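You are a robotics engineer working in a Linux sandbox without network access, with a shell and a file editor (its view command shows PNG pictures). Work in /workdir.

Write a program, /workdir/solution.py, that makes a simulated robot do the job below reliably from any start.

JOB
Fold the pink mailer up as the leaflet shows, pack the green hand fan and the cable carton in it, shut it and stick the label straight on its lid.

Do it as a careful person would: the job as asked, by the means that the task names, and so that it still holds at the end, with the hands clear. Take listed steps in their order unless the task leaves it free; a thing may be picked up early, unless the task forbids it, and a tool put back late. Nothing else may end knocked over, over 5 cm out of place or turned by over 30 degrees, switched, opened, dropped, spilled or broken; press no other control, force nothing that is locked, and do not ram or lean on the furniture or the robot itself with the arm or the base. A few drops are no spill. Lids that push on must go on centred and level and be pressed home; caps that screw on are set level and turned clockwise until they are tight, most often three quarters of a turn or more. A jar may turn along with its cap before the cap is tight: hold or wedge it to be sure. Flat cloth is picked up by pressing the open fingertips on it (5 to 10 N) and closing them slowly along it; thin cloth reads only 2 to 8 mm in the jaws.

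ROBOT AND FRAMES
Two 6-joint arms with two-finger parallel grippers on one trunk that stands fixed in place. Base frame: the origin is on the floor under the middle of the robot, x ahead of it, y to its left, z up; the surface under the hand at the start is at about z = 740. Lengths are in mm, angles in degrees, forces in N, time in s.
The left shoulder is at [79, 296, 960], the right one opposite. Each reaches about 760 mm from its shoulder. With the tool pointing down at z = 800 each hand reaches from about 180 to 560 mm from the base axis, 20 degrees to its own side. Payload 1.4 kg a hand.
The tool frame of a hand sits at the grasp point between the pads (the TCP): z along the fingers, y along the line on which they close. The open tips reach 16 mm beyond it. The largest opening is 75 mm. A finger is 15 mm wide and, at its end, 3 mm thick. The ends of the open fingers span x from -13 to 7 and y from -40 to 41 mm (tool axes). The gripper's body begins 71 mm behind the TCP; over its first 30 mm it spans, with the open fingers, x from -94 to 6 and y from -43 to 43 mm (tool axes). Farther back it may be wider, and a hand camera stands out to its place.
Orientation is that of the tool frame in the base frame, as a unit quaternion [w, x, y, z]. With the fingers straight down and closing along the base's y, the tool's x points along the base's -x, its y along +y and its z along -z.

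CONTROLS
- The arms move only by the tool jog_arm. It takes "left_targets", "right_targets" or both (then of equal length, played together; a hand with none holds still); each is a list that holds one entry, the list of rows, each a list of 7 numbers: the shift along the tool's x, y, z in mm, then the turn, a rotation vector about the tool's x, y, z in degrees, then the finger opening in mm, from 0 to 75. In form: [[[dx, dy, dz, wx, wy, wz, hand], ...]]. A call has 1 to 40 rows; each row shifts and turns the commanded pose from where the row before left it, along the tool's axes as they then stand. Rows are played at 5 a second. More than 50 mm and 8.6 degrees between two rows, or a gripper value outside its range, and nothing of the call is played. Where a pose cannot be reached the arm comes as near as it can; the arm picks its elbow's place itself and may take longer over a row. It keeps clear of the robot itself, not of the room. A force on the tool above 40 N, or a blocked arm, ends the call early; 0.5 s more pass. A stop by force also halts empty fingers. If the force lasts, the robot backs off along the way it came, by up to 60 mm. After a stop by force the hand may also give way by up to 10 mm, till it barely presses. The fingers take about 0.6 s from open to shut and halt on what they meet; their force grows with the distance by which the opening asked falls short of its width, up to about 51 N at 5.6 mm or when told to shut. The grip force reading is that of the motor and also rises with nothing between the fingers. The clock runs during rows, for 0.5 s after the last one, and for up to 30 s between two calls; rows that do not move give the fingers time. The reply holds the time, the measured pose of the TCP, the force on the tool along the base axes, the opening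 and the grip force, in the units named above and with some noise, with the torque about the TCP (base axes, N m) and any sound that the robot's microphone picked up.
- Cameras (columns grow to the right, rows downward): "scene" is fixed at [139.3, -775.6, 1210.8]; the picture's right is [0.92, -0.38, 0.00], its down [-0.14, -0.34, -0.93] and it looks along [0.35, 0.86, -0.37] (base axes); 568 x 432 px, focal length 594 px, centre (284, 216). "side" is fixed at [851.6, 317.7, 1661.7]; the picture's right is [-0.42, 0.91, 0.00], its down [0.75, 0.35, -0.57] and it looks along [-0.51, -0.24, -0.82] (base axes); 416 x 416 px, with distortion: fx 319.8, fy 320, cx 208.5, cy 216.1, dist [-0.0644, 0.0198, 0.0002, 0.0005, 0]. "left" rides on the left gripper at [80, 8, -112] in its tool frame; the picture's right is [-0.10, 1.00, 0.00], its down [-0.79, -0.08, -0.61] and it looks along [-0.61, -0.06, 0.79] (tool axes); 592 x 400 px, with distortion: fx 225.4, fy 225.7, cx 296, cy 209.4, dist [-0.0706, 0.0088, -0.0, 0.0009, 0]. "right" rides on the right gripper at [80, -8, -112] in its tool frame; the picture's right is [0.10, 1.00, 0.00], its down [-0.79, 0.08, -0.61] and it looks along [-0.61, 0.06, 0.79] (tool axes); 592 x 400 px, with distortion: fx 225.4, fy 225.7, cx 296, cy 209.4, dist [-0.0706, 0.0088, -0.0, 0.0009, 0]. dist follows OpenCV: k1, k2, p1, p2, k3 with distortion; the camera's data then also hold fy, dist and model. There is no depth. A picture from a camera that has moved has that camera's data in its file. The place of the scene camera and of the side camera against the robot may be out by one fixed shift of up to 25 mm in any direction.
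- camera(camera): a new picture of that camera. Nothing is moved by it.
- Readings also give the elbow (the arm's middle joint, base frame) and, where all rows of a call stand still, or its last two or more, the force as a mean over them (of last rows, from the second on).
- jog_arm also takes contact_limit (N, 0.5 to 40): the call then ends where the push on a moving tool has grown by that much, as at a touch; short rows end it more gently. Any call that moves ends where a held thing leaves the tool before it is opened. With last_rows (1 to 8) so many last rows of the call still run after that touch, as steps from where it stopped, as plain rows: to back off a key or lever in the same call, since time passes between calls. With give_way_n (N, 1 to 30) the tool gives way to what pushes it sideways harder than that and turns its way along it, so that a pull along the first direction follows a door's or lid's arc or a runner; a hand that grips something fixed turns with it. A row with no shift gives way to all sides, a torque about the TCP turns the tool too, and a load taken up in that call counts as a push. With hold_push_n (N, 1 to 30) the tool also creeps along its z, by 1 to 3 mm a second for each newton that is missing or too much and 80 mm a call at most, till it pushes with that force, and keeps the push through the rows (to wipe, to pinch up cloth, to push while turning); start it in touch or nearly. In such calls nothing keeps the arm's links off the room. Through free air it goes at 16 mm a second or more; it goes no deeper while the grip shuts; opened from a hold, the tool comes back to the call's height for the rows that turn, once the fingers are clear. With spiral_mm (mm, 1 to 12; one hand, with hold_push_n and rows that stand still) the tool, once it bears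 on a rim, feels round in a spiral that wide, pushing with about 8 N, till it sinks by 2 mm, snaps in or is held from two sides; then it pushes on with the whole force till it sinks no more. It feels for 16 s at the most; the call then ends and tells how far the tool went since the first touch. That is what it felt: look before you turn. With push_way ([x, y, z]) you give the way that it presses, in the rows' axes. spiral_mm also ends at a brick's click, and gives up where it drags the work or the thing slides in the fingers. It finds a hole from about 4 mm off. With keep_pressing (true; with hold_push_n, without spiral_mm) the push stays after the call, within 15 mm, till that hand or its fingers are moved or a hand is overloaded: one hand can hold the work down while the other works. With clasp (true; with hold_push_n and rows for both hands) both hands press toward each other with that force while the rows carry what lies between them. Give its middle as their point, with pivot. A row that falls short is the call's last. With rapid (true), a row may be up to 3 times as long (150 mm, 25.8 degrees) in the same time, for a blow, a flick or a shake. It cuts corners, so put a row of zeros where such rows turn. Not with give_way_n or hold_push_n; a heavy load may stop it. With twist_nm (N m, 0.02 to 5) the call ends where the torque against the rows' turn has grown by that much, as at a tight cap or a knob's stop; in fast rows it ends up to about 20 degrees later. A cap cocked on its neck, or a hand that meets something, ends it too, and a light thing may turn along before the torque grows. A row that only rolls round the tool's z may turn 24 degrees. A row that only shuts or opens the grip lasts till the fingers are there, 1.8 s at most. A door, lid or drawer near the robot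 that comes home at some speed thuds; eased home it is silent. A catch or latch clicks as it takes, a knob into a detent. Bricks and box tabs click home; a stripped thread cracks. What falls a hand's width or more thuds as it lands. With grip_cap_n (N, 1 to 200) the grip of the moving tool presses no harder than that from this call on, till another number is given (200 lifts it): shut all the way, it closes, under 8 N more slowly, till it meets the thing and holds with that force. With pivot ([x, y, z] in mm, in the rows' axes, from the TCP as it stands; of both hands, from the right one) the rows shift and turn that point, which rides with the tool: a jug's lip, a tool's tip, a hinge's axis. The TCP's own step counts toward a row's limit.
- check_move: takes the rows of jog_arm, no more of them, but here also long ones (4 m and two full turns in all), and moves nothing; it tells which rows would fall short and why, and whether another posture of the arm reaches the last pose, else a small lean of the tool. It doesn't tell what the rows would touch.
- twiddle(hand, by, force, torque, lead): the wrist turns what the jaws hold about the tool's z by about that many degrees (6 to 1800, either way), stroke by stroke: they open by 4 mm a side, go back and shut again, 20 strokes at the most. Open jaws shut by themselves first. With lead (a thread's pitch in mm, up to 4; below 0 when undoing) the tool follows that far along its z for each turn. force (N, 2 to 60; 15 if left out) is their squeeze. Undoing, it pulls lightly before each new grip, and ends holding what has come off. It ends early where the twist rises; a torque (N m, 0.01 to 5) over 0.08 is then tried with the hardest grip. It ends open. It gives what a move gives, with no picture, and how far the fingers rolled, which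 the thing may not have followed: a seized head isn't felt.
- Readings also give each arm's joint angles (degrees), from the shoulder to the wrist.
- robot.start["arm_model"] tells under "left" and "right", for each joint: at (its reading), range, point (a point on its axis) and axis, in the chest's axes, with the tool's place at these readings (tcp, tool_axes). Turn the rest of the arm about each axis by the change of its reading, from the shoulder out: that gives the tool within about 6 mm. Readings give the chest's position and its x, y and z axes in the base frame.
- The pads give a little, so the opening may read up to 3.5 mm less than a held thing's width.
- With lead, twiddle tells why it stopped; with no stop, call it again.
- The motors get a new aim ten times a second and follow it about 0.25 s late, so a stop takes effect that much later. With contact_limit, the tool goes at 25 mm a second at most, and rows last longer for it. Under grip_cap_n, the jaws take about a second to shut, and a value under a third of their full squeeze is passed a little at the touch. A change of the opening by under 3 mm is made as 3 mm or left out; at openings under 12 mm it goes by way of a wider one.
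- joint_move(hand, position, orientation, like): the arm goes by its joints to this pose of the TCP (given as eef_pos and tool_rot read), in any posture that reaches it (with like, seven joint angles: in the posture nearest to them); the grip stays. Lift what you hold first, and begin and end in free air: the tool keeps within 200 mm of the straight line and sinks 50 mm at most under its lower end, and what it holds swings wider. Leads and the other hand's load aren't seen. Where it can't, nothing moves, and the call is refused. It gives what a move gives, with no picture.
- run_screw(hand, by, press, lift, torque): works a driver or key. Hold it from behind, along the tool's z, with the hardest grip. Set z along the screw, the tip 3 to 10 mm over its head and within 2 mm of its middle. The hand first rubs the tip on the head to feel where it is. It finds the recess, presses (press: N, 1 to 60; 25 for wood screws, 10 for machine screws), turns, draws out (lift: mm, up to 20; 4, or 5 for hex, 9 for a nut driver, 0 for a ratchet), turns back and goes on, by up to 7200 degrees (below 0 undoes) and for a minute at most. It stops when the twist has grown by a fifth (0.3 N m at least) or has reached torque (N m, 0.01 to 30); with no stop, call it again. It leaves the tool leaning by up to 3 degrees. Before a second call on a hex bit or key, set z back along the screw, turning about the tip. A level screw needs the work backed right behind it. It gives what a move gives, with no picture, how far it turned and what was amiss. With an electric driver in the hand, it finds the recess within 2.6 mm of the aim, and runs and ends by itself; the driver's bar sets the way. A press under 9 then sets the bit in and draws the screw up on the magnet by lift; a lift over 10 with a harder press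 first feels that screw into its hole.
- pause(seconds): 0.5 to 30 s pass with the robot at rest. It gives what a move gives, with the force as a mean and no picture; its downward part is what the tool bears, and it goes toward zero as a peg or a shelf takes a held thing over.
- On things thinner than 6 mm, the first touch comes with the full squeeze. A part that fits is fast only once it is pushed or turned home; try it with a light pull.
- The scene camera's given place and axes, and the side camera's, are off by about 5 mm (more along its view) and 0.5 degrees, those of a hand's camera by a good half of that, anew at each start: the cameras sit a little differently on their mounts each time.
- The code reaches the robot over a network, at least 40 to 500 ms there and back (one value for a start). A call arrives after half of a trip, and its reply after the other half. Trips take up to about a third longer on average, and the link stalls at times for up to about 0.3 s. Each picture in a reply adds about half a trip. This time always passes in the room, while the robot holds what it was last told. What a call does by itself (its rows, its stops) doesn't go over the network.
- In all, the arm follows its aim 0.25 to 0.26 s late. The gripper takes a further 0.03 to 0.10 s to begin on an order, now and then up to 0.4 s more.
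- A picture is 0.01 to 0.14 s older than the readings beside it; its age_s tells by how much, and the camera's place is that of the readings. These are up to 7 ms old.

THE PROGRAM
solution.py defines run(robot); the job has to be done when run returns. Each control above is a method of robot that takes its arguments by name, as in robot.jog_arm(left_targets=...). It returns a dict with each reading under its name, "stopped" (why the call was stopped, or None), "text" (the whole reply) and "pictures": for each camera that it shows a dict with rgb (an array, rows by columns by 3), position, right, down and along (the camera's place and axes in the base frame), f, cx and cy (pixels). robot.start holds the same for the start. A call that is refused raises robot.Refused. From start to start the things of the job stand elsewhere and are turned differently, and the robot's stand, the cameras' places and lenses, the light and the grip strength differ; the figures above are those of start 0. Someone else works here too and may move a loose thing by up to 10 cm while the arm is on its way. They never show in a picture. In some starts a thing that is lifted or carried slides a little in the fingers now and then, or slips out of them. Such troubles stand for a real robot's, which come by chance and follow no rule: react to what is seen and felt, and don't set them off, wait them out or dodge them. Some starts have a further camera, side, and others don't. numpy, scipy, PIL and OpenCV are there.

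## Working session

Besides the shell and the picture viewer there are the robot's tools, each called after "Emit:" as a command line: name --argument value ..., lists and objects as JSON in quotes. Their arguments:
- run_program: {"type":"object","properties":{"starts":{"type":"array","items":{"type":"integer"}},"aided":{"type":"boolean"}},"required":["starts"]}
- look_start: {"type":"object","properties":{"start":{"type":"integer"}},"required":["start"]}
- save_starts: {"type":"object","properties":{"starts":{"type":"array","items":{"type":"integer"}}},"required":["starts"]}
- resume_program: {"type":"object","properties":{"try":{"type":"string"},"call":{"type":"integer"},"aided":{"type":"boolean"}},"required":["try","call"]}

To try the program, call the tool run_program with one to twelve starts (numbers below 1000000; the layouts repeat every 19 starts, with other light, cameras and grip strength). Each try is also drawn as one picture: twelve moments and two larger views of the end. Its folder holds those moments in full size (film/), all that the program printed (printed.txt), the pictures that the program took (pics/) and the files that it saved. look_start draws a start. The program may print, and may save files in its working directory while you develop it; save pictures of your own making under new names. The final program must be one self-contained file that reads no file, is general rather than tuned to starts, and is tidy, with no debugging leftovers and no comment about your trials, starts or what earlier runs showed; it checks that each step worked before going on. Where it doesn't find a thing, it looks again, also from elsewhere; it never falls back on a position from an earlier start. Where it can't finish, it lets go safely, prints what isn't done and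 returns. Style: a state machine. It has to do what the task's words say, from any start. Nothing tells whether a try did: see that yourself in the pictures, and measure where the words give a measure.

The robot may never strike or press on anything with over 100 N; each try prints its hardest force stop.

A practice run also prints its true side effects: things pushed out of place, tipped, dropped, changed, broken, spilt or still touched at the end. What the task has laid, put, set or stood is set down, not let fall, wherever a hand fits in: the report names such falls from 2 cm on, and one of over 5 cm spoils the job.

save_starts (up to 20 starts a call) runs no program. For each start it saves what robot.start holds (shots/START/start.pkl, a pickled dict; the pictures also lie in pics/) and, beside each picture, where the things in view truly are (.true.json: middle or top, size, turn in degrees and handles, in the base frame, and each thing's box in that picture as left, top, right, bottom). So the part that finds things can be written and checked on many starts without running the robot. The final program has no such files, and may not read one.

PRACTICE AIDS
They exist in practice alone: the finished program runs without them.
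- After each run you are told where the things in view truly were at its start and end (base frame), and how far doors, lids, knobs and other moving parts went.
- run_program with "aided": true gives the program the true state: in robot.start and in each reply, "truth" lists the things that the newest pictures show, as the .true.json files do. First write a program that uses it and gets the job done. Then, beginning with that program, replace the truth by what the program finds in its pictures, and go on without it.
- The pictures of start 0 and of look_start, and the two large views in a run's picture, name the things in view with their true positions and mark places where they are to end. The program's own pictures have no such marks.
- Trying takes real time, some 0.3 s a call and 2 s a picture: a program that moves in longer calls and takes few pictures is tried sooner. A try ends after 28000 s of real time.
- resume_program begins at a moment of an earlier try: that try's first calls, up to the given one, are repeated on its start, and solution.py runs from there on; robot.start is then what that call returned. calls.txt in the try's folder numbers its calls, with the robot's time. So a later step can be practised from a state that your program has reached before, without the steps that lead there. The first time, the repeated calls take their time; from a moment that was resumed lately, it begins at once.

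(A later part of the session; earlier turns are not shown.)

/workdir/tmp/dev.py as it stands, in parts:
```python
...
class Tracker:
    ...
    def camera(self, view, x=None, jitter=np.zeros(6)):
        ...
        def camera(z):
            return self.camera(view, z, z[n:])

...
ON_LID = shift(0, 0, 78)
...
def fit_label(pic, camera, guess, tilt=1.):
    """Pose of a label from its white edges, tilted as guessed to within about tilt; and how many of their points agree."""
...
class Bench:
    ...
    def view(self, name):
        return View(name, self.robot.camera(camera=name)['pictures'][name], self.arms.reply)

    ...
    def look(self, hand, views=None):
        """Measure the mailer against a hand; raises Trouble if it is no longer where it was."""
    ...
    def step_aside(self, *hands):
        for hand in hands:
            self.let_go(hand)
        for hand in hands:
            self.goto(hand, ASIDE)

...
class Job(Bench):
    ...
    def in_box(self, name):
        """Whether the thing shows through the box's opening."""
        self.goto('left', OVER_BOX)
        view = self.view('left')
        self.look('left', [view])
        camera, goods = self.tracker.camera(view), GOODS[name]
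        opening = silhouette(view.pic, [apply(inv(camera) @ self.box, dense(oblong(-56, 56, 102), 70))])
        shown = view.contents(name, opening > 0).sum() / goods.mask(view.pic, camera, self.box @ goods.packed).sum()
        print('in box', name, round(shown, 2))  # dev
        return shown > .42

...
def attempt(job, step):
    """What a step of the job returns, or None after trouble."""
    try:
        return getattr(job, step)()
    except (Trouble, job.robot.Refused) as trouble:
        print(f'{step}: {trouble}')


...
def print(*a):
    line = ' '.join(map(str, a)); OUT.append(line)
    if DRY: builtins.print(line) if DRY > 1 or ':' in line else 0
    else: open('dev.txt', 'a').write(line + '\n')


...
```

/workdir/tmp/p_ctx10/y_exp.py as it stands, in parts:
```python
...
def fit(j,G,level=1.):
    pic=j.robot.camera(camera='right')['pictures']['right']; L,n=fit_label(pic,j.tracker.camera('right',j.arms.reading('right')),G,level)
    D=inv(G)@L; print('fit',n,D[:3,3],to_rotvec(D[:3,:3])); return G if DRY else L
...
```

View /workdir/tmp/a.png

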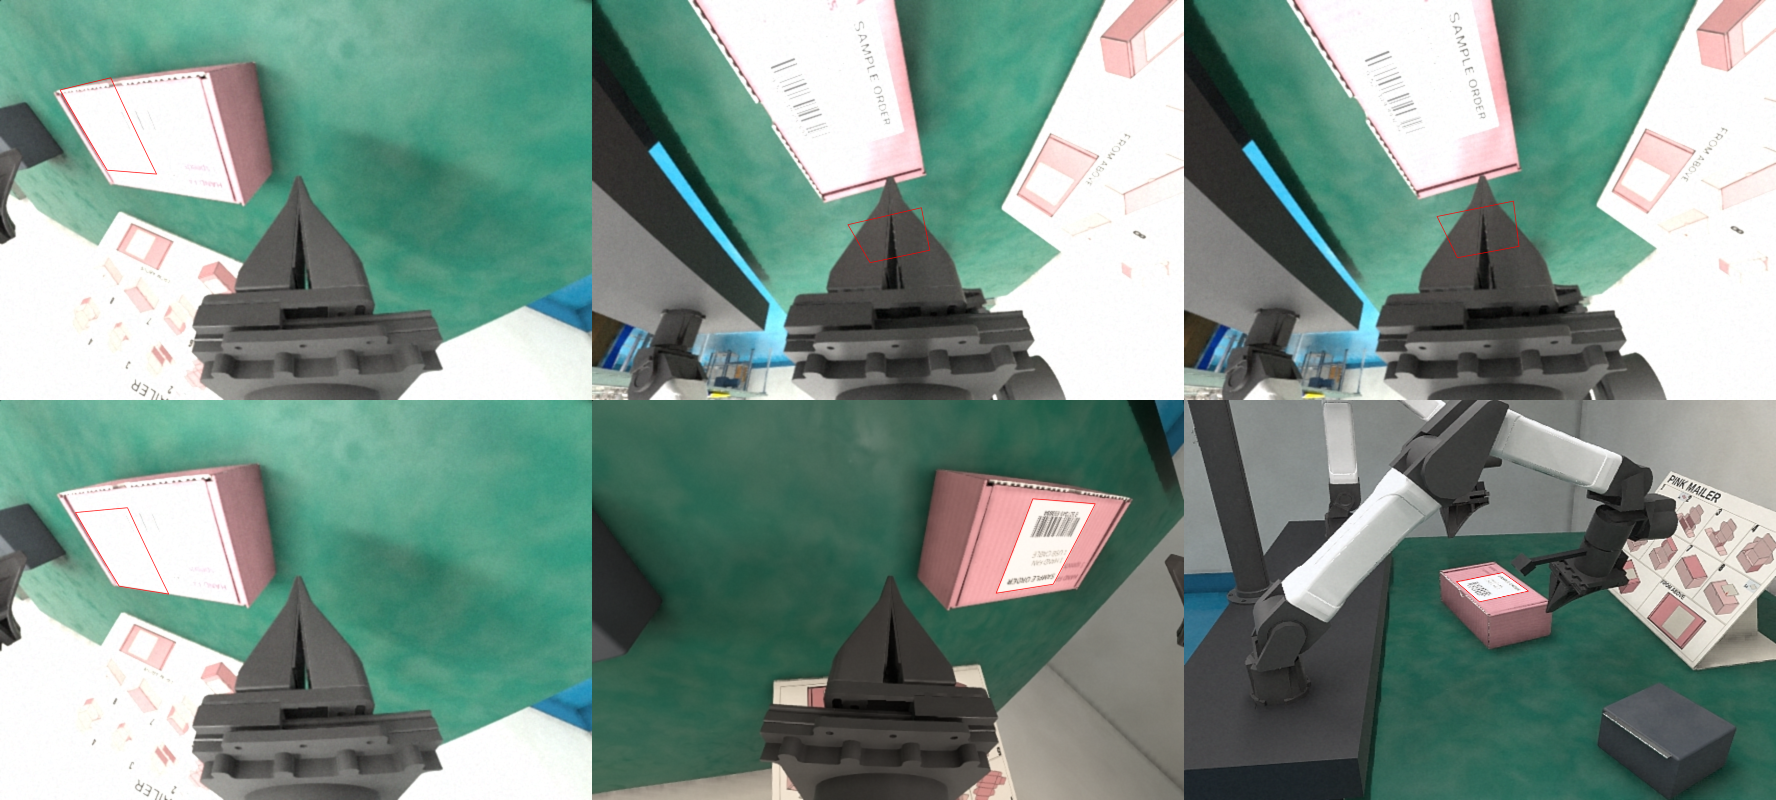

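```bash
cd /workdir; python3 - <<'E'
def sub(f,a,b):
    s=open(f).read(); assert s.count(a)==1,(f,a,s.count(a)); open(f,'w').write(s.replace(a,b))
sub('p/j_job.py','''        view = self.view('left')
        self.step_aside('left')
        self.look('left', [view])
        label, agreeing = fit_label(view.pic, self.tracker.camera(view), self.box @ ON_LID)
''','''        views = [self.view('left')]
        self.step_aside('left')
        views += [self.view('right'), self.view('scene')]
        self.look('left', views)
        label, agreeing = max((fit_label(view.pic, self.tracker.camera(view), self.box @ ON_LID) for view in views), key=lambda fit: fit[1])
''')
sub('p/k_run.py','''    """What a step of the job returns, or None after trouble."""
    try:
        return getattr(job, step)()
    except (Trouble, job.robot.Refused) as trouble:''','''    """What a step of the job returns, or None after trouble, a refused call or a fit without a solution."""
    try:
        return getattr(job, step)()
    except (Trouble, job.robot.Refused, ValueError) as trouble:''')
E
sh b.sh 'GUARD=False'; cp solution.py tmp/dev.py; sh f.sh; (SOL=/workdir/tmp/dev.py RAND=300 python3 t/dry.py 0,18,2 > tmp/d1.txt 2>&1 &  SOL=/workdir/tmp/dev.py RAND=300 python3 t/dry.py 17,3,12 > tmp/d2.txt 2>&1; wait); cat tmp/d1.txt tmp/d2.txt | cut -c1-300; cp solution.py tmp/final_116.py; rm -rf tmp/p_116; cp -r p tmp/p_116; diff tmp/final_115.py solution.py | grep -c '^>'; python3 -c "print([(s,s%19) for s in range(229,270)])"
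```

```text
unused: ['run']
2293 lines; longest 143 ; prints 8 ; dev False False False
--- 0
done press_label t=667 0 troubles
  edge 128.0 [array([320.,  10.]), array([320.,  10.]), array([371., 130.])] park fan [230. 460.] 90 42.666 park carton [530. 460.] -120 37.1888 grip (38, 6, 1) [363.3 131. ] 0
--- 18
done press_label t=666 0 troubles
  edge 180.0 [array([320.,  10.]), array([320.,  10.]), array([371., 130.])] park fan [270. 520.] 90 38.2 park carton [550. 460.] -150 36.6832 grip (32, -6, 1) [377.4 130.9] 2
   hold plate -0 r
   let_go plate 3 r
   roll_side feeder -0 r
   release_label plate 2 r
--- 2
done press_label t=665 0 troubles
  edge 116.0 [array([320.,  10.]), array([320.,  10.]), array([371.,  70.])] park fan [230. 400.] 90 43.8176 park carton [530. 400.] -120 37.1888 grip (32, 0, 1) [367.4  72.3] -1
   pick plate 3 l; q1 -0 l
--- 17
done press_label t=713 0 troubles
  edge 232.0 [array([320.,  10.]), array([342.,  10.]), array([371., 130.])] park fan [510. 520.] 90 38.2 park carton [370. 580.] 180 42.02 grip (32, 12, 1) [371.  125.9] 2
   lift_edge feeder 3 r
   roll_side feeder -3 r
--- 3
done press_label t=680 0 troubles
  edge 168.0 [array([320.,  10.]), array([320.,  10.]), array([371.,  80.])] park fan [510. 520.] 0 38.2 park carton [330. 520.] 30 36.6832 grip (32, 12, -1) [371.  80.] 20
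--- 12
done press_label t=677 0 troubles
  edge 148.0 [array([320.,  10.]), array([320.,  10.]), array([371.,  60.])] park fan [230. 400.] 90 34.38 park carton [530. 400.] 0 38.2 grip (32, 0, -1) [401.  20.] 20
   pick plate 6 l
27
[(229, 1), (230, 2), (231, 3), (232, 4), (233, 5), (234, 6), (235, 7), (236, 8), (237, 9), (238, 10), (239, 11), (240, 12), (241, 13), (242, 14), (243, 15), (244, 16), (245, 17), (246, 18), (247, 0), (248, 1), (249, 2), (250, 3), (251, 4), (252, 5), (253, 6), (254, 7), (255, 8), (256, 9), (257, 10), (258, 11), (259, 12), (260, 13), (261, 14), (262, 15), (263, 16), (264, 17), (265, 18), (266, 0), (267, 1), (268, 2), (269, 3)]
```

Emit:
run_program --starts '[230,231,233,234,237,238,239,240,243,245,246,247]'

```text
start 230: the program ran to its end; ended at 871 s after 625 calls; force stops 0; side effects: none; picture: runs/116_start230/film.png
truly, at the start (base frame, mm): pink mailer middle [318.0, -10.0, 741.0], turned -92.0 degrees; green hand fan middle [248.0, 391.0, 761.0], turned -166.0 degrees; pink mailer inside top [322.0, -10.0, 743.0], turned -92.0 degrees; cable carton middle [532.0, 304.0, 749.0], turned -173.0 degrees; label middle [503.0, -377.0, 815.0], turned -97.0 degrees; pink mailer front wall middle [219.0, -7.0, 741.0], turned to 0.0 degrees (shut 90.0, open 0.0); pink mailer left wall top middle [324.0, 182.0, 741.0], turned to 0.0 degrees (shut 90.0, open 0.0); pink mailer right front ear middle [216.0, -144.0, 741.0], turned to -0.0 degrees (shut 90.0, open 0.0); pink mailer left inner wall middle [325.0, 222.0, 741.0], turned to 0.0 degrees (shut 90.0, open 0.0); pink mailer left outer wall middle [322.0, 141.0, 741.0], turned to 0.0 degrees (shut 90.0, open 0.0); pink mailer right outer wall middle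 [313.0, -160.0, 741.0], turned to -0.0 degrees (shut 90.0, open 0.0); pink mailer left front ear middle [224.0, 131.0, 741.0], turned to -0.0 degrees (shut 90.0, open 0.0); pink mailer right wall top middle [312.0, -201.0, 741.0], turned to 0.0 degrees (shut 90.0, open 0.0); pink mailer back wall middle [417.0, -12.0, 741.0], turned to -0.0 degrees (shut 90.0, open 0.0); pink mailer right back ear middle [412.0, -150.0, 741.0], turned to 0.0 degrees (shut 90.0, open 0.0); pink mailer left back ear middle [420.0, 125.0, 741.0], turned to 0.0 degrees (shut 90.0, open 0.0)
truly, at the end (base frame, mm): label middle [384.0, 84.0, 816.0], turned -91.0 degrees; pink mailer right wall top middle [380.0, -27.0, 816.0], turned to 90.4 degrees (shut 90.0, open 0.0); pink mailer left wall top middle [386.0, 193.0, 817.0], turned to 89.8 degrees (shut 90.0, open 0.0); pink mailer right outer wall middle [380.0, -31.0, 779.0], turned to 89.6 degrees (shut 90.0, open 0.0); pink mailer left outer wall middle [386.0, 196.0, 779.0], turned to 89.6 degrees (shut 90.0, open 0.0); pink mailer right lid wing middle [381.0, -19.0, 786.0], turned to 91.2 degrees (shut 90.0, open 0.0); pink mailer right inner wall middle [380.0, -24.0, 779.0], turned to 89.1 degrees (shut 90.0, open 0.0); pink mailer left inner wall middle [385.0, 189.0, 780.0], turned to 89.6 degrees (shut 90.0, open 0.0); pink mailer left lid wing middle [387.0, 183.0, 786.0], turned to 92.7 degrees (shut 90.0, open 0.0); pink mailer lid middle [383.0, 83.0, 814.0], turned to 91.2 degrees (shut 90.0, open 0.0); pink mailer back wall middle [444.0, 81.0, 779.0], turned to 91.0 degrees (shut 90.0, open 0.0); pink mailer tuck flap middle [324.0, 84.0, 778.0], turned to 88.5 degrees (shut 90.0, open 0.0); pink mailer front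 wall middle [321.0, 84.0, 779.0], turned to 89.3 degrees (shut 90.0, open 0.0); label feeder middle [536.0, -381.0, 777.0], turned -97.0 degrees; mailer leaflet middle [770.0, -78.0, 873.0], turned -82.0 degrees
truly, parts that move: pink mailer front wall turns from 90 (shut) to 0 (open) degrees: 0 at the start, 0 to 147 on the way, 89.3 at the end; pink mailer left wall top turns from 90 (shut) to 0 (open) degrees: 0 at the start, 0 to 99.4 on the way, 89.8 at the end; pink mailer right front ear turns from 90 (shut) to 0 (open) degrees: -0 at the start, -24.6 to 152.5 on the way, 89.6 at the end; pink mailer left inner wall turns from 90 (shut) to 0 (open) degrees: 0 at the start, 0 to 111.7 on the way, 89.6 at the end; pink mailer left outer wall turns from 90 (shut) to 0 (open) degrees: 0 at the start, -0.1 to 90.3 on the way, 89.6 at the end; pink mailer right outer wall turns from 90 (shut) to 0 (open) degrees: -0 at the start, -0.1 to 90.3 on the way, 89.6 at the end; pink mailer left front ear turns from 90 (shut) to 0 (open) degrees: -0 at the start, -24.6 to 152.8 on the way, 89.5 at the end; pink mailer right wall top turns from 90 (shut) to 0 (open) degrees: 0 at the start, 0 to 91.8 on the way, 90.4 at the end
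The mailer is folded, packed, shut and labelled.

start 231: the program ran to its end; ended at 964 s after 633 calls; force stops 0; side effects: none; picture: runs/116_start231/film.png
truly, at the start (base frame, mm): pink mailer middle [410.0, 41.0, 742.0], turned -82.0 degrees; green hand fan middle [330.0, 285.0, 764.0], turned -86.0 degrees; pink mailer inside top [414.0, 41.0, 743.0], turned -82.0 degrees; cable carton middle [520.0, 351.0, 749.0], turned -24.0 degrees; label middle [478.0, -373.0, 815.0], turned -54.0 degrees; pink mailer front wall middle [312.0, 26.0, 741.0], turned to 0.0 degrees (shut 90.0, open 0.0); pink mailer right front ear middle [333.0, -110.0, 741.0], turned to 0.0 degrees (shut 90.0, open 0.0); pink mailer right outer wall middle [432.0, -108.0, 742.0], turned to -0.0 degrees (shut 90.0, open 0.0); pink mailer right wall top middle [438.0, -149.0, 742.0], turned to 0.0 degrees (shut 90.0, open 0.0); pink mailer left front ear middle [293.0, 163.0, 741.0], turned to -0.0 degrees (shut 90.0, open 0.0); pink mailer right inner wall middle [444.0, -189.0, 742.0], turned to 0.0 degrees (shut 90.0, open 0.0); pink mailer left outer wall middle [388.0, 190.0, 741.0], turned to -0.0 degrees (shut 90.0, open 0.0); pink mailer back wall middle [508.0, 55.0, 742.0], turned to -0.0 degrees (shut 90.0, open 0.0); pink mailer right back ear middle [527.0, -81.0, 742.0], turned to -0.0 degrees (shut 90.0, open 0.0); pink mailer left inner wall middle [376.0, 270.0, 741.0], turned to -0.0 degrees (shut 90.0, open 0.0); pink mailer left wall top middle [382.0, 231.0, 741.0], turned to -0.0 degrees (shut 90.0, open 0.0)
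truly, at the end (base frame, mm): label middle [372.0, 81.0, 816.0], turned -72.0 degrees; pink mailer left wall top middle [334.0, 186.0, 816.0], turned to 93.3 degrees (shut 90.0, open 0.0); pink mailer right wall top middle [406.0, -23.0, 817.0], turned to 88.2 degrees (shut 90.0, open 0.0); pink mailer left outer wall middle [333.0, 189.0, 779.0], turned to 89.7 degrees (shut 90.0, open 0.0); pink mailer right outer wall middle [407.0, -26.0, 779.0], turned to 89.6 degrees (shut 90.0, open 0.0); pink mailer left inner wall middle [335.0, 182.0, 779.0], turned to 86.1 degrees (shut 90.0, open 0.0); pink mailer right inner wall middle [404.0, -19.0, 780.0], turned to 91.2 degrees (shut 90.0, open 0.0); pink mailer right lid wing middle [404.0, -13.0, 786.0], turned to 92.8 degrees (shut 90.0, open 0.0); pink mailer lid middle [370.0, 82.0, 814.0], turned to 91.2 degrees (shut 90.0, open 0.0); pink mailer back wall middle [427.0, 101.0, 779.0], turned to 91.0 degrees (shut 90.0, open 0.0); pink mailer tuck flap middle [314.0, 62.0, 778.0], turned to 88.5 degrees (shut 90.0, open 0.0); pink mailer front wall middle [311.0, 62.0, 779.0], turned to 89.3 degrees (shut 90.0, open 0.0); label feeder middle [505.0, -354.0, 777.0], turned -54.0 degrees
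truly, parts that move: pink mailer front wall turns from 90 (shut) to 0 (open) degrees: 0 at the start, 0 to 146.2 on the way, 89.3 at the end; pink mailer right front ear turns from 90 (shut) to 0 (open) degrees: 0 at the start, -22.5 to 152.6 on the way, 89.6 at the end; pink mailer right outer wall turns from 90 (shut) to 0 (open) degrees: -0 at the start, -0.1 to 90.3 on the way, 89.6 at the end; pink mailer right wall top turns from 90 (shut) to 0 (open) degrees: 0 at the start, 0 to 90 on the way, 88.2 at the end; pink mailer left front ear turns from 90 (shut) to 0 (open) degrees: -0 at the start, -22.5 to 153.6 on the way, 89.5 at the end; pink mailer right inner wall turns from 90 (shut) to 0 (open) degrees: 0 at the start, 0 to 111.6 on the way, 91.2 at the end; pink mailer left outer wall turns from 90 (shut) to 0 (open) degrees: -0 at the start, -0.1 to 90.3 on the way, 89.7 at the end; pink mailer back wall turns from 90 (shut) to 0 (open) degrees: -0 at the start, -1.2 to 150.2 on the way, 91 at the end
The mailer is folded, packed, shut and labelled.

start 233: the program ran to its end; ended at 871 s after 648 calls; force stops 0; side effects: none; picture: runs/116_start233/film.png
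truly, at the start (base frame, mm): pink mailer middle [414.0, -67.0, 741.0], turned -100.0 degrees; green hand fan middle [458.0, 382.0, 761.0], turned 167.0 degrees; pink mailer inside top [418.0, -68.0, 743.0], turned -100.0 degrees; cable carton middle [573.0, 234.0, 749.0], turned 67.0 degrees; label middle [588.0, -370.0, 815.0], turned -75.0 degrees; pink mailer right front ear middle [294.0, -186.0, 741.0], turned to -0.0 degrees (shut 90.0, open 0.0); pink mailer front wall middle [317.0, -50.0, 741.0], turned to 0.0 degrees (shut 90.0, open 0.0); pink mailer left front ear middle [342.0, 85.0, 741.0], turned to -0.0 degrees (shut 90.0, open 0.0); pink mailer left inner wall middle [454.0, 161.0, 741.0], turned to 0.0 degrees (shut 90.0, open 0.0); pink mailer left wall top middle [447.0, 122.0, 741.0], turned to 0.0 degrees (shut 90.0, open 0.0); pink mailer right outer wall middle [387.0, -216.0, 741.0], turned to -0.0 degrees (shut 90.0, open 0.0); pink mailer left outer wall middle [440.0, 82.0, 741.0], turned to 0.0 degrees (shut 90.0, open 0.0); pink mailer right wall top middle [380.0, -256.0, 741.0], turned to 0.0 degrees (shut 90.0, open 0.0); pink mailer right inner wall middle [373.0, -296.0, 741.0], turned to 0.0 degrees (shut 90.0, open 0.0); pink mailer right back ear middle [486.0, -220.0, 741.0], turned to 0.0 degrees (shut 90.0, open 0.0); pink mailer back wall middle [512.0, -84.0, 741.0], turned to -0.0 degrees (shut 90.0, open 0.0)
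truly, at the end (base frame, mm): label middle [382.0, 12.0, 817.0], turned -91.0 degrees; pink mailer left wall top middle [385.0, 122.0, 816.0], turned to 90.5 degrees (shut 90.0, open 0.0); pink mailer right wall top middle [380.0, -99.0, 817.0], turned to 89.2 degrees (shut 90.0, open 0.0); pink mailer left outer wall middle [385.0, 125.0, 779.0], turned to 89.6 degrees (shut 90.0, open 0.0); pink mailer left inner wall middle [385.0, 118.0, 779.0], turned to 88.9 degrees (shut 90.0, open 0.0); pink mailer right outer wall middle [380.0, -102.0, 779.0], turned to 89.6 degrees (shut 90.0, open 0.0); pink mailer right lid wing middle [382.0, -89.0, 787.0], turned to 91.9 degrees (shut 90.0, open 0.0); pink mailer right inner wall middle [381.0, -95.0, 780.0], turned to 90.3 degrees (shut 90.0, open 0.0); pink mailer lid middle [383.0, 12.0, 815.0], turned to 90.4 degrees (shut 90.0, open 0.0); pink mailer tuck flap middle [324.0, 13.0, 779.0], turned to 89.2 degrees (shut 90.0, open 0.0); pink mailer back wall middle [443.0, 10.0, 779.0], turned to 91.0 degrees (shut 90.0, open 0.0); pink mailer front wall middle [321.0, 13.0, 779.0], turned to 89.3 degrees (shut 90.0, open 0.0); label feeder middle [619.0, -361.0, 777.0], turned -75.0 degrees
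truly, parts that move: pink mailer right front ear turns from 90 (shut) to 0 (open) degrees: -0 at the start, -24.1 to 150.8 on the way, 90 at the end; pink mailer front wall turns from 90 (shut) to 0 (open) degrees: 0 at the start, 0 to 146.9 on the way, 89.3 at the end; pink mailer left front ear turns from 90 (shut) to 0 (open) degrees: -0 at the start, -24.1 to 152.9 on the way, 89.5 at the end; pink mailer left inner wall turns from 90 (shut) to 0 (open) degrees: 0 at the start, -0.1 to 109 on the way, 88.9 at the end; pink mailer left wall top turns from 90 (shut) to 0 (open) degrees: 0 at the start, 0 to 99.5 on the way, 90.5 at the end; pink mailer right outer wall turns from 90 (shut) to 0 (open) degrees: -0 at the start, -0.1 to 90.4 on the way, 89.6 at the end; pink mailer left outer wall turns from 90 (shut) to 0 (open) degrees: 0 at the start, -0.1 to 90.3 on the way, 89.6 at the end; pink mailer right wall top turns from 90 (shut) to 0 (open) degrees: 0 at the start, -0.1 to 90.9 on the way, 89.2 at the end
The mailer is folded, packed, shut and labelled.

start 234: the program ran to its end; ended at 1018 s after 665 calls; force stops 0; side effects: none; picture: runs/116_start234/film.png
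truly, at the start (base frame, mm): pink mailer middle [430.0, -28.0, 741.0], turned -84.0 degrees; green hand fan middle [728.0, 237.0, 761.0], turned 166.0 degrees; pink mailer inside top [434.0, -28.0, 743.0], turned -84.0 degrees; cable carton middle [593.0, 243.0, 749.0], turned -65.0 degrees; label middle [632.0, -412.0, 815.0], turned -70.0 degrees; pink mailer right front ear middle [346.0, -175.0, 741.0], turned to -0.0 degrees (shut 90.0, open 0.0); pink mailer front wall middle [331.0, -38.0, 741.0], turned to 0.0 degrees (shut 90.0, open 0.0); pink mailer right outer wall middle [444.0, -179.0, 741.0], turned to -0.0 degrees (shut 90.0, open 0.0); pink mailer right wall top middle [448.0, -219.0, 741.0], turned to 0.0 degrees (shut 90.0, open 0.0); pink mailer right inner wall middle [452.0, -259.0, 741.0], turned to 0.0 degrees (shut 90.0, open 0.0); pink mailer left front ear middle [319.0, 99.0, 741.0], turned to -0.0 degrees (shut 90.0, open 0.0); pink mailer right back ear middle [540.0, -156.0, 741.0], turned to 0.0 degrees (shut 90.0, open 0.0); pink mailer back wall middle [528.0, -19.0, 741.0], turned to -0.0 degrees (shut 90.0, open 0.0); pink mailer left outer wall middle [415.0, 122.0, 741.0], turned to 0.0 degrees (shut 90.0, open 0.0); pink mailer left wall top middle [411.0, 163.0, 741.0], turned to 0.0 degrees (shut 90.0, open 0.0); pink mailer left inner wall middle [407.0, 203.0, 741.0], turned to 0.0 degrees (shut 90.0, open 0.0)
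truly, at the end (base frame, mm): label middle [379.0, 7.0, 817.0], turned -92.0 degrees; pink mailer left wall top middle [382.0, 117.0, 816.0], turned to 90.8 degrees (shut 90.0, open 0.0); pink mailer right wall top middle [376.0, -104.0, 817.0], turned to 89.6 degrees (shut 90.0, open 0.0); pink mailer left outer wall middle [382.0, 120.0, 779.0], turned to 89.6 degrees (shut 90.0, open 0.0); pink mailer left inner wall middle [382.0, 113.0, 779.0], turned to 88.7 degrees (shut 90.0, open 0.0); pink mailer right outer wall middle [376.0, -107.0, 779.0], turned to 89.6 degrees (shut 90.0, open 0.0); pink mailer right lid wing middle [377.0, -94.0, 787.0], turned to 92.0 degrees (shut 90.0, open 0.0); pink mailer right inner wall middle [376.0, -100.0, 780.0], turned to 89.9 degrees (shut 90.0, open 0.0); pink mailer lid middle [379.0, 7.0, 815.0], turned to 90.3 degrees (shut 90.0, open 0.0); pink mailer back wall middle [440.0, 5.0, 779.0], turned to 91.0 degrees (shut 90.0, open 0.0); pink mailer tuck flap middle [320.0, 8.0, 780.0], turned to 89.4 degrees (shut 90.0, open 0.0); pink mailer front wall middle [317.0, 8.0, 779.0], turned to 89.3 degrees (shut 90.0, open 0.0); label feeder middle [663.0, -401.0, 777.0], turned -70.0 degrees
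truly, parts that move: pink mailer right front ear turns from 90 (shut) to 0 (open) degrees: -0 at the start, -23.5 to 153.4 on the way, 89.5 at the end; pink mailer front wall turns from 90 (shut) to 0 (open) degrees: 0 at the start, 0 to 146.6 on the way, 89.3 at the end; pink mailer right outer wall turns from 90 (shut) to 0 (open) degrees: -0 at the start, -0.1 to 90.3 on the way, 89.6 at the end; pink mailer right wall top turns from 90 (shut) to 0 (open) degrees: 0 at the start, 0 to 91.1 on the way, 89.6 at the end; pink mailer right inner wall turns from 90 (shut) to 0 (open) degrees: 0 at the start, 0 to 110.6 on the way, 89.9 at the end; pink mailer left front ear turns from 90 (shut) to 0 (open) degrees: -0 at the start, -23.5 to 156.5 on the way, 89.5 at the end; pink mailer right back ear turns from 90 (shut) to 0 (open) degrees: 0 at the start, -33.5 to 153.4 on the way, 90 at the end; pink mailer back wall turns from 90 (shut) to 0 (open) degrees: -0 at the start, -1.2 to 149.8 on the way, 91 at the end
clear_table: the fan has moved
The mailer is folded, packed, shut and labelled.

start 237: the program ran to its end; ended at 845 s after 622 calls; force stops 0; side effects: none; picture: runs/116_start237/film.png
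truly, at the start (base frame, mm): pink mailer middle [251.0, -68.0, 741.0], turned -90.0 degrees; green hand fan middle [313.0, 449.0, 761.0], turned -39.0 degrees; pink mailer inside top [255.0, -68.0, 743.0], turned -90.0 degrees; cable carton middle [358.0, 255.0, 749.0], turned -149.0 degrees; label middle [498.0, -370.0, 815.0], turned -63.0 degrees; pink mailer left wall top middle [253.0, 124.0, 741.0], turned to 0.0 degrees (shut 90.0, open 0.0); pink mailer left inner wall middle [253.0, 164.0, 741.0], turned to 0.0 degrees (shut 90.0, open 0.0); pink mailer left outer wall middle [252.0, 83.0, 741.0], turned to 0.0 degrees (shut 90.0, open 0.0); pink mailer left back ear middle [350.0, 69.0, 741.0], turned to 0.0 degrees (shut 90.0, open 0.0); pink mailer left front ear middle [155.0, 71.0, 741.0], turned to -0.0 degrees (shut 90.0, open 0.0); pink mailer left lid wing middle [449.0, 61.0, 741.0], turned to 0.0 degrees (shut 90.0, open 0.0); pink mailer back wall middle [351.0, -68.0, 741.0], turned to -0.0 degrees (shut 90.0, open 0.0); pink mailer front wall middle [153.0, -67.0, 741.0], turned to 0.0 degrees (shut 90.0, open 0.0); pink mailer right outer wall middle [250.0, -219.0, 741.0], turned to -0.0 degrees (shut 90.0, open 0.0); pink mailer right back ear middle [348.0, -206.0, 741.0], turned to 0.0 degrees (shut 90.0, open 0.0); pink mailer right front ear middle [153.0, -205.0, 741.0], turned to -0.0 degrees (shut 90.0, open 0.0)
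truly, at the end (base frame, mm): label middle [398.0, 31.0, 817.0], turned -74.0 degrees; pink mailer left wall top middle [362.0, 137.0, 817.0], turned to 90.1 degrees (shut 90.0, open 0.0); pink mailer right wall top middle [428.0, -73.0, 817.0], turned to 87.5 degrees (shut 90.0, open 0.0); pink mailer left outer wall middle [361.0, 141.0, 779.0], turned to 89.6 degrees (shut 90.0, open 0.0); pink mailer left inner wall middle [363.0, 134.0, 780.0], turned to 89.4 degrees (shut 90.0, open 0.0); pink mailer right outer wall middle [429.0, -76.0, 779.0], turned to 89.6 degrees (shut 90.0, open 0.0); pink mailer right lid wing middle [426.0, -64.0, 787.0], turned to 92.4 degrees (shut 90.0, open 0.0); pink mailer right inner wall middle [427.0, -69.0, 780.0], turned to 91.9 degrees (shut 90.0, open 0.0); pink mailer lid middle [395.0, 32.0, 815.0], turned to 90.2 degrees (shut 90.0, open 0.0); label feeder middle [527.0, -355.0, 777.0], turned -63.0 degrees; pink mailer back wall middle [453.0, 50.0, 779.0], turned to 91.0 degrees (shut 90.0, open 0.0); pink mailer tuck flap middle [339.0, 15.0, 780.0], turned to 89.5 degrees (shut 90.0, open 0.0); pink mailer front wall middle [336.0, 14.0, 779.0], turned to 89.3 degrees (shut 90.0, open 0.0); mailer leaflet middle [742.0, 63.0, 873.0], turned -84.0 degrees
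truly, parts that move: pink mailer left wall top turns from 90 (shut) to 0 (open) degrees: 0 at the start, 0 to 99.4 on the way, 90.1 at the end; pink mailer left inner wall turns from 90 (shut) to 0 (open) degrees: 0 at the start, 0 to 110.4 on the way, 89.4 at the end; pink mailer left outer wall turns from 90 (shut) to 0 (open) degrees: 0 at the start, -0.1 to 90.3 on the way, 89.6 at the end; pink mailer left back ear turns from 90 (shut) to 0 (open) degrees: 0 at the start, -35.7 to 155.5 on the way, 89.6 at the end; pink mailer left front ear turns from 90 (shut) to 0 (open) degrees: -0 at the start, -26.4 to 154.9 on the way, 89.5 at the end; pink mailer left lid wing turns from 90 (shut) to 0 (open) degrees: 0 at the start, -3 to 172 on the way, 91.3 at the end; pink mailer back wall turns from 90 (shut) to 0 (open) degrees: -0 at the start, -1.2 to 150.3 on the way, 91 at the end; pink mailer front wall turns from 90 (shut) to 0 (open) degrees: 0 at the start, 0 to 147.6 on the way, 89.3 at the end
The mailer is folded, packed, shut and labelled.

start 238: the program ran to its end; ended at 1264 s after 816 calls; force stops 0; side effects: none; picture: runs/116_start238/film.png
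truly, at the start (base frame, mm): pink mailer middle [442.0, -86.0, 741.0], turned -122.0 degrees; green hand fan middle [428.0, 334.0, 761.0], turned 174.0 degrees; pink mailer inside top [445.0, -88.0, 743.0], turned -122.0 degrees; cable carton middle [733.0, 152.0, 749.0], turned -118.0 degrees; label middle [629.0, -447.0, 815.0], turned -70.0 degrees; pink mailer right front ear middle [287.0, -151.0, 741.0], turned to -0.0 degrees (shut 90.0, open 0.0); pink mailer right outer wall middle [363.0, -214.0, 741.0], turned to -0.0 degrees (shut 90.0, open 0.0); pink mailer right wall top middle [341.0, -249.0, 741.0], turned to 0.0 degrees (shut 90.0, open 0.0); pink mailer left front ear middle [431.0, 83.0, 741.0], turned to -0.0 degrees (shut 90.0, open 0.0); pink mailer right inner wall middle [320.0, -283.0, 741.0], turned to 0.0 degrees (shut 90.0, open 0.0); pink mailer front wall middle [358.0, -34.0, 741.0], turned to 0.0 degrees (shut 90.0, open 0.0); pink mailer right back ear middle [453.0, -254.0, 741.0], turned to 0.0 degrees (shut 90.0, open 0.0); pink mailer left outer wall middle [521.0, 43.0, 741.0], turned to 0.0 degrees (shut 90.0, open 0.0); pink mailer left wall top middle [543.0, 78.0, 741.0], turned to 0.0 degrees (shut 90.0, open 0.0); pink mailer back wall middle [526.0, -138.0, 741.0], turned to -0.0 degrees (shut 90.0, open 0.0); pink mailer left inner wall middle [564.0, 112.0, 741.0], turned to 0.0 degrees (shut 90.0, open 0.0)
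truly, at the end (base frame, mm): label middle [373.0, 8.0, 816.0], turned -92.0 degrees; pink mailer left wall top middle [376.0, 117.0, 816.0], turned to 90.8 degrees (shut 90.0, open 0.0); pink mailer right wall top middle [369.0, -104.0, 816.0], turned to 92.1 degrees (shut 90.0, open 0.0); pink mailer left outer wall middle [376.0, 120.0, 779.0], turned to 89.6 degrees (shut 90.0, open 0.0); pink mailer left inner wall middle [376.0, 113.0, 779.0], turned to 88.6 degrees (shut 90.0, open 0.0); pink mailer right outer wall middle [369.0, -107.0, 779.0], turned to 89.6 degrees (shut 90.0, open 0.0); pink mailer right inner wall middle [369.0, -100.0, 779.0], turned to 87.3 degrees (shut 90.0, open 0.0); pink mailer right lid wing middle [371.0, -94.0, 786.0], turned to 93.1 degrees (shut 90.0, open 0.0); pink mailer lid middle [373.0, 7.0, 814.0], turned to 91.2 degrees (shut 90.0, open 0.0); pink mailer back wall middle [433.0, 5.0, 779.0], turned to 91.0 degrees (shut 90.0, open 0.0); pink mailer tuck flap middle [313.0, 8.0, 778.0], turned to 88.5 degrees (shut 90.0, open 0.0); pink mailer front wall middle [310.0, 9.0, 779.0], turned to 89.3 degrees (shut 90.0, open 0.0); label feeder middle [659.0, -436.0, 777.0], turned -70.0 degrees
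truly, parts that move: pink mailer right front ear turns from 90 (shut) to 0 (open) degrees: -0 at the start, -21.2 to 152.7 on the way, 90 at the end; pink mailer right outer wall turns from 90 (shut) to 0 (open) degrees: -0 at the start, -0.1 to 90.3 on the way, 89.6 at the end; pink mailer right wall top turns from 90 (shut) to 0 (open) degrees: 0 at the start, 0 to 93.9 on the way, 92.1 at the end; pink mailer left front ear turns from 90 (shut) to 0 (open) degrees: -0 at the start, -21.2 to 155.9 on the way, 89.5 at the end; pink mailer right inner wall turns from 90 (shut) to 0 (open) degrees: 0 at the start, 0 to 110.8 on the way, 87.3 at the end; pink mailer front wall turns from 90 (shut) to 0 (open) degrees: 0 at the start, -0.1 to 145.8 on the way, 89.3 at the end; pink mailer right back ear turns from 90 (shut) to 0 (open) degrees: 0 at the start, -38.5 to 154.6 on the way, 90 at the end; pink mailer left outer wall turns from 90 (shut) to 0 (open) degrees: 0 at the start, -0.1 to 90.3 on the way, 89.6 at the end
raise_front_wall: the front fold stands at 9 degrees
raise_front_wall: the front fold stands at 12 degrees
roll_right_side: the tabs of the right side wall have not clicked
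The mailer is folded, packed, shut and labelled.

start 239: the program ran to its end; ended at 1068 s after 630 calls; force stops 0; side effects: none; picture: runs/116_start239/film.png
truly, at the start (base frame, mm): pink mailer middle [301.0, -20.0, 741.0], turned -79.0 degrees; green hand fan middle [408.0, 396.0, 761.0], turned -162.0 degrees; pink mailer inside top [305.0, -19.0, 743.0], turned -79.0 degrees; cable carton middle [619.0, 236.0, 749.0], turned 30.0 degrees; label middle [469.0, -449.0, 815.0], turned -67.0 degrees; pink mailer left outer wall middle [272.0, 129.0, 741.0], turned to 0.0 degrees (shut 90.0, open 0.0); pink mailer left wall top middle [264.0, 169.0, 741.0], turned to 0.0 degrees (shut 90.0, open 0.0); pink mailer right outer wall middle [330.0, -168.0, 741.0], turned to -0.0 degrees (shut 90.0, open 0.0); pink mailer left back ear middle [370.0, 134.0, 741.0], turned to 0.0 degrees (shut 90.0, open 0.0); pink mailer left inner wall middle [256.0, 208.0, 741.0], turned to 0.0 degrees (shut 90.0, open 0.0); pink mailer right front ear middle [231.0, -173.0, 741.0], turned to -0.0 degrees (shut 90.0, open 0.0); pink mailer right wall top middle [338.0, -208.0, 741.0], turned to 0.0 degrees (shut 90.0, open 0.0); pink mailer right back ear middle [423.0, -136.0, 741.0], turned to 0.0 degrees (shut 90.0, open 0.0); pink mailer front wall middle [204.0, -39.0, 741.0], turned to 0.0 degrees (shut 90.0, open 0.0); pink mailer left front ear middle [178.0, 97.0, 741.0], turned to -0.0 degrees (shut 90.0, open 0.0); pink mailer right inner wall middle [345.0, -247.0, 741.0], turned to 0.0 degrees (shut 90.0, open 0.0)
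truly, at the end (base frame, mm): label middle [400.0, 13.0, 817.0], turned -71.0 degrees; pink mailer left wall top middle [364.0, 119.0, 816.0], turned to 91.2 degrees (shut 90.0, open 0.0); pink mailer right wall top middle [435.0, -89.0, 817.0], turned to 88.4 degrees (shut 90.0, open 0.0); pink mailer left outer wall middle [363.0, 123.0, 779.0], turned to 89.6 degrees (shut 90.0, open 0.0); pink mailer right outer wall middle [436.0, -92.0, 779.0], turned to 89.6 degrees (shut 90.0, open 0.0); pink mailer left inner wall middle [365.0, 116.0, 779.0], turned to 88.3 degrees (shut 90.0, open 0.0); pink mailer right lid wing middle [433.0, -81.0, 787.0], turned to 90.7 degrees (shut 90.0, open 0.0); pink mailer right inner wall middle [434.0, -85.0, 780.0], turned to 91.0 degrees (shut 90.0, open 0.0); pink mailer lid middle [400.0, 15.0, 815.0], turned to 90.3 degrees (shut 90.0, open 0.0); pink mailer tuck flap middle [344.0, -4.0, 780.0], turned to 89.4 degrees (shut 90.0, open 0.0); pink mailer back wall middle [457.0, 35.0, 779.0], turned to 90.9 degrees (shut 90.0, open 0.0); pink mailer front wall middle [341.0, -5.0, 779.0], turned to 89.3 degrees (shut 90.0, open 0.0); label feeder middle [499.0, -437.0, 777.0], turned -67.0 degrees; mailer leaflet middle [823.0, 18.0, 873.0], turned -80.0 degrees
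truly, parts that move: pink mailer left outer wall turns from 90 (shut) to 0 (open) degrees: 0 at the start, -0.1 to 90.3 on the way, 89.6 at the end; pink mailer left wall top turns from 90 (shut) to 0 (open) degrees: 0 at the start, 0 to 97 on the way, 91.2 at the end; pink mailer right outer wall turns from 90 (shut) to 0 (open) degrees: -0 at the start, -0.1 to 90.4 on the way, 89.6 at the end; pink mailer left back ear turns from 90 (shut) to 0 (open) degrees: 0 at the start, -31.3 to 156.6 on the way, 89.6 at the end; pink mailer left inner wall turns from 90 (shut) to 0 (open) degrees: 0 at the start, 0 to 107.1 on the way, 88.3 at the end; pink mailer right front ear turns from 90 (shut) to 0 (open) degrees: -0 at the start, -23.3 to 150.7 on the way, 89.6 at the end; pink mailer right wall top turns from 90 (shut) to 0 (open) degrees: 0 at the start, 0 to 90.4 on the way, 88.4 at the end; pink mailer right back ear turns from 90 (shut) to 0 (open) degrees: 0 at the start, -31.3 to 155.2 on the way, 90 at the end
The mailer is folded, packed, shut and labelled.

start 240: the program ran to its end; ended at 1089 s after 668 calls; force stops 0; side effects: none; picture: runs/116_start240/film.png
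truly, at the start (base frame, mm): pink mailer middle [358.0, -121.0, 741.0], turned -89.0 degrees; green hand fan middle [324.0, 396.0, 761.0], turned -133.0 degrees; pink mailer inside top [362.0, -121.0, 743.0], turned -89.0 degrees; cable carton middle [487.0, 158.0, 749.0], turned 4.0 degrees; label middle [503.0, -381.0, 815.0], turned -66.0 degrees; pink mailer right outer wall middle [361.0, -272.0, 741.0], turned to -0.0 degrees (shut 90.0, open 0.0); pink mailer right front ear middle [263.0, -260.0, 741.0], turned to -0.0 degrees (shut 90.0, open 0.0); pink mailer right wall top middle [362.0, -313.0, 741.0], turned to 0.0 degrees (shut 90.0, open 0.0); pink mailer front wall middle [259.0, -123.0, 741.0], turned to 0.0 degrees (shut 90.0, open 0.0); pink mailer right back ear middle [458.0, -256.0, 741.0], turned to 0.0 degrees (shut 90.0, open 0.0); pink mailer right inner wall middle [363.0, -353.0, 741.0], turned to 0.0 degrees (shut 90.0, open 0.0); pink mailer back wall middle [457.0, -119.0, 741.0], turned to -0.0 degrees (shut 90.0, open 0.0); pink mailer left front ear middle [257.0, 15.0, 741.0], turned to -0.0 degrees (shut 90.0, open 0.0); pink mailer left inner wall middle [353.0, 111.0, 741.0], turned to 0.0 degrees (shut 90.0, open 0.0); pink mailer left wall top middle [354.0, 71.0, 741.0], turned to 0.0 degrees (shut 90.0, open 0.0); pink mailer left outer wall middle [355.0, 30.0, 741.0], turned to 0.0 degrees (shut 90.0, open 0.0)
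truly, at the end (base frame, mm): label middle [380.0, 75.0, 817.0], turned -90.0 degrees; pink mailer left wall top middle [378.0, 185.0, 817.0], turned to 89.8 degrees (shut 90.0, open 0.0); pink mailer right wall top middle [380.0, -36.0, 817.0], turned to 88.6 degrees (shut 90.0, open 0.0); pink mailer left outer wall middle [378.0, 188.0, 779.0], turned to 89.6 degrees (shut 90.0, open 0.0); pink mailer left lid wing middle [379.0, 175.0, 787.0], turned to 93.0 degrees (shut 90.0, open 0.0); pink mailer left inner wall middle [378.0, 181.0, 780.0], turned to 89.6 degrees (shut 90.0, open 0.0); pink mailer right outer wall middle [380.0, -39.0, 779.0], turned to 89.6 degrees (shut 90.0, open 0.0); pink mailer right inner wall middle [380.0, -32.0, 780.0], turned to 90.9 degrees (shut 90.0, open 0.0); pink mailer right lid wing middle [381.0, -26.0, 787.0], turned to 93.8 degrees (shut 90.0, open 0.0); pink mailer lid middle [379.0, 74.0, 815.0], turned to 90.4 degrees (shut 90.0, open 0.0); pink mailer tuck flap middle [320.0, 74.0, 779.0], turned to 89.3 degrees (shut 90.0, open 0.0); pink mailer front wall middle [317.0, 74.0, 779.0], turned to 89.3 degrees (shut 90.0, open 0.0); pink mailer back wall middle [440.0, 75.0, 779.0], turned to 91.0 degrees (shut 90.0, open 0.0); label feeder middle [533.0, -368.0, 777.0], turned -66.0 degrees; mailer leaflet middle [786.0, 22.0, 873.0], turned -92.0 degrees
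truly, parts that move: pink mailer right outer wall turns from 90 (shut) to 0 (open) degrees: -0 at the start, -0.1 to 90.3 on the way, 89.6 at the end; pink mailer right front ear turns from 90 (shut) to 0 (open) degrees: -0 at the start, -21 to 151 on the way, 89.6 at the end; pink mailer right wall top turns from 90 (shut) to 0 (open) degrees: 0 at the start, 0 to 90.6 on the way, 88.6 at the end; pink mailer front wall turns from 90 (shut) to 0 (open) degrees: 0 at the start, 0 to 145.7 on the way, 89.3 at the end; pink mailer right back ear turns from 90 (shut) to 0 (open) degrees: 0 at the start, -37.8 to 156.9 on the way, 89.6 at the end; pink mailer right inner wall turns from 90 (shut) to 0 (open) degrees: 0 at the start, 0 to 110.7 on the way, 90.9 at the end; pink mailer back wall turns from 90 (shut) to 0 (open) degrees: -0 at the start, -1.1 to 150.9 on the way, 91 at the end; pink mailer left front ear turns from 90 (shut) to 0 (open) degrees: -0 at the start, -21 to 155.9 on the way, 89.5 at the end
fold_wings: the right wing fold stands at 45 degrees
The mailer is folded, packed, shut and labelled.

start 243: the program ran to its end; ended at 886 s after 656 calls; force stops 0; side effects: none; picture: runs/116_start243/film.png
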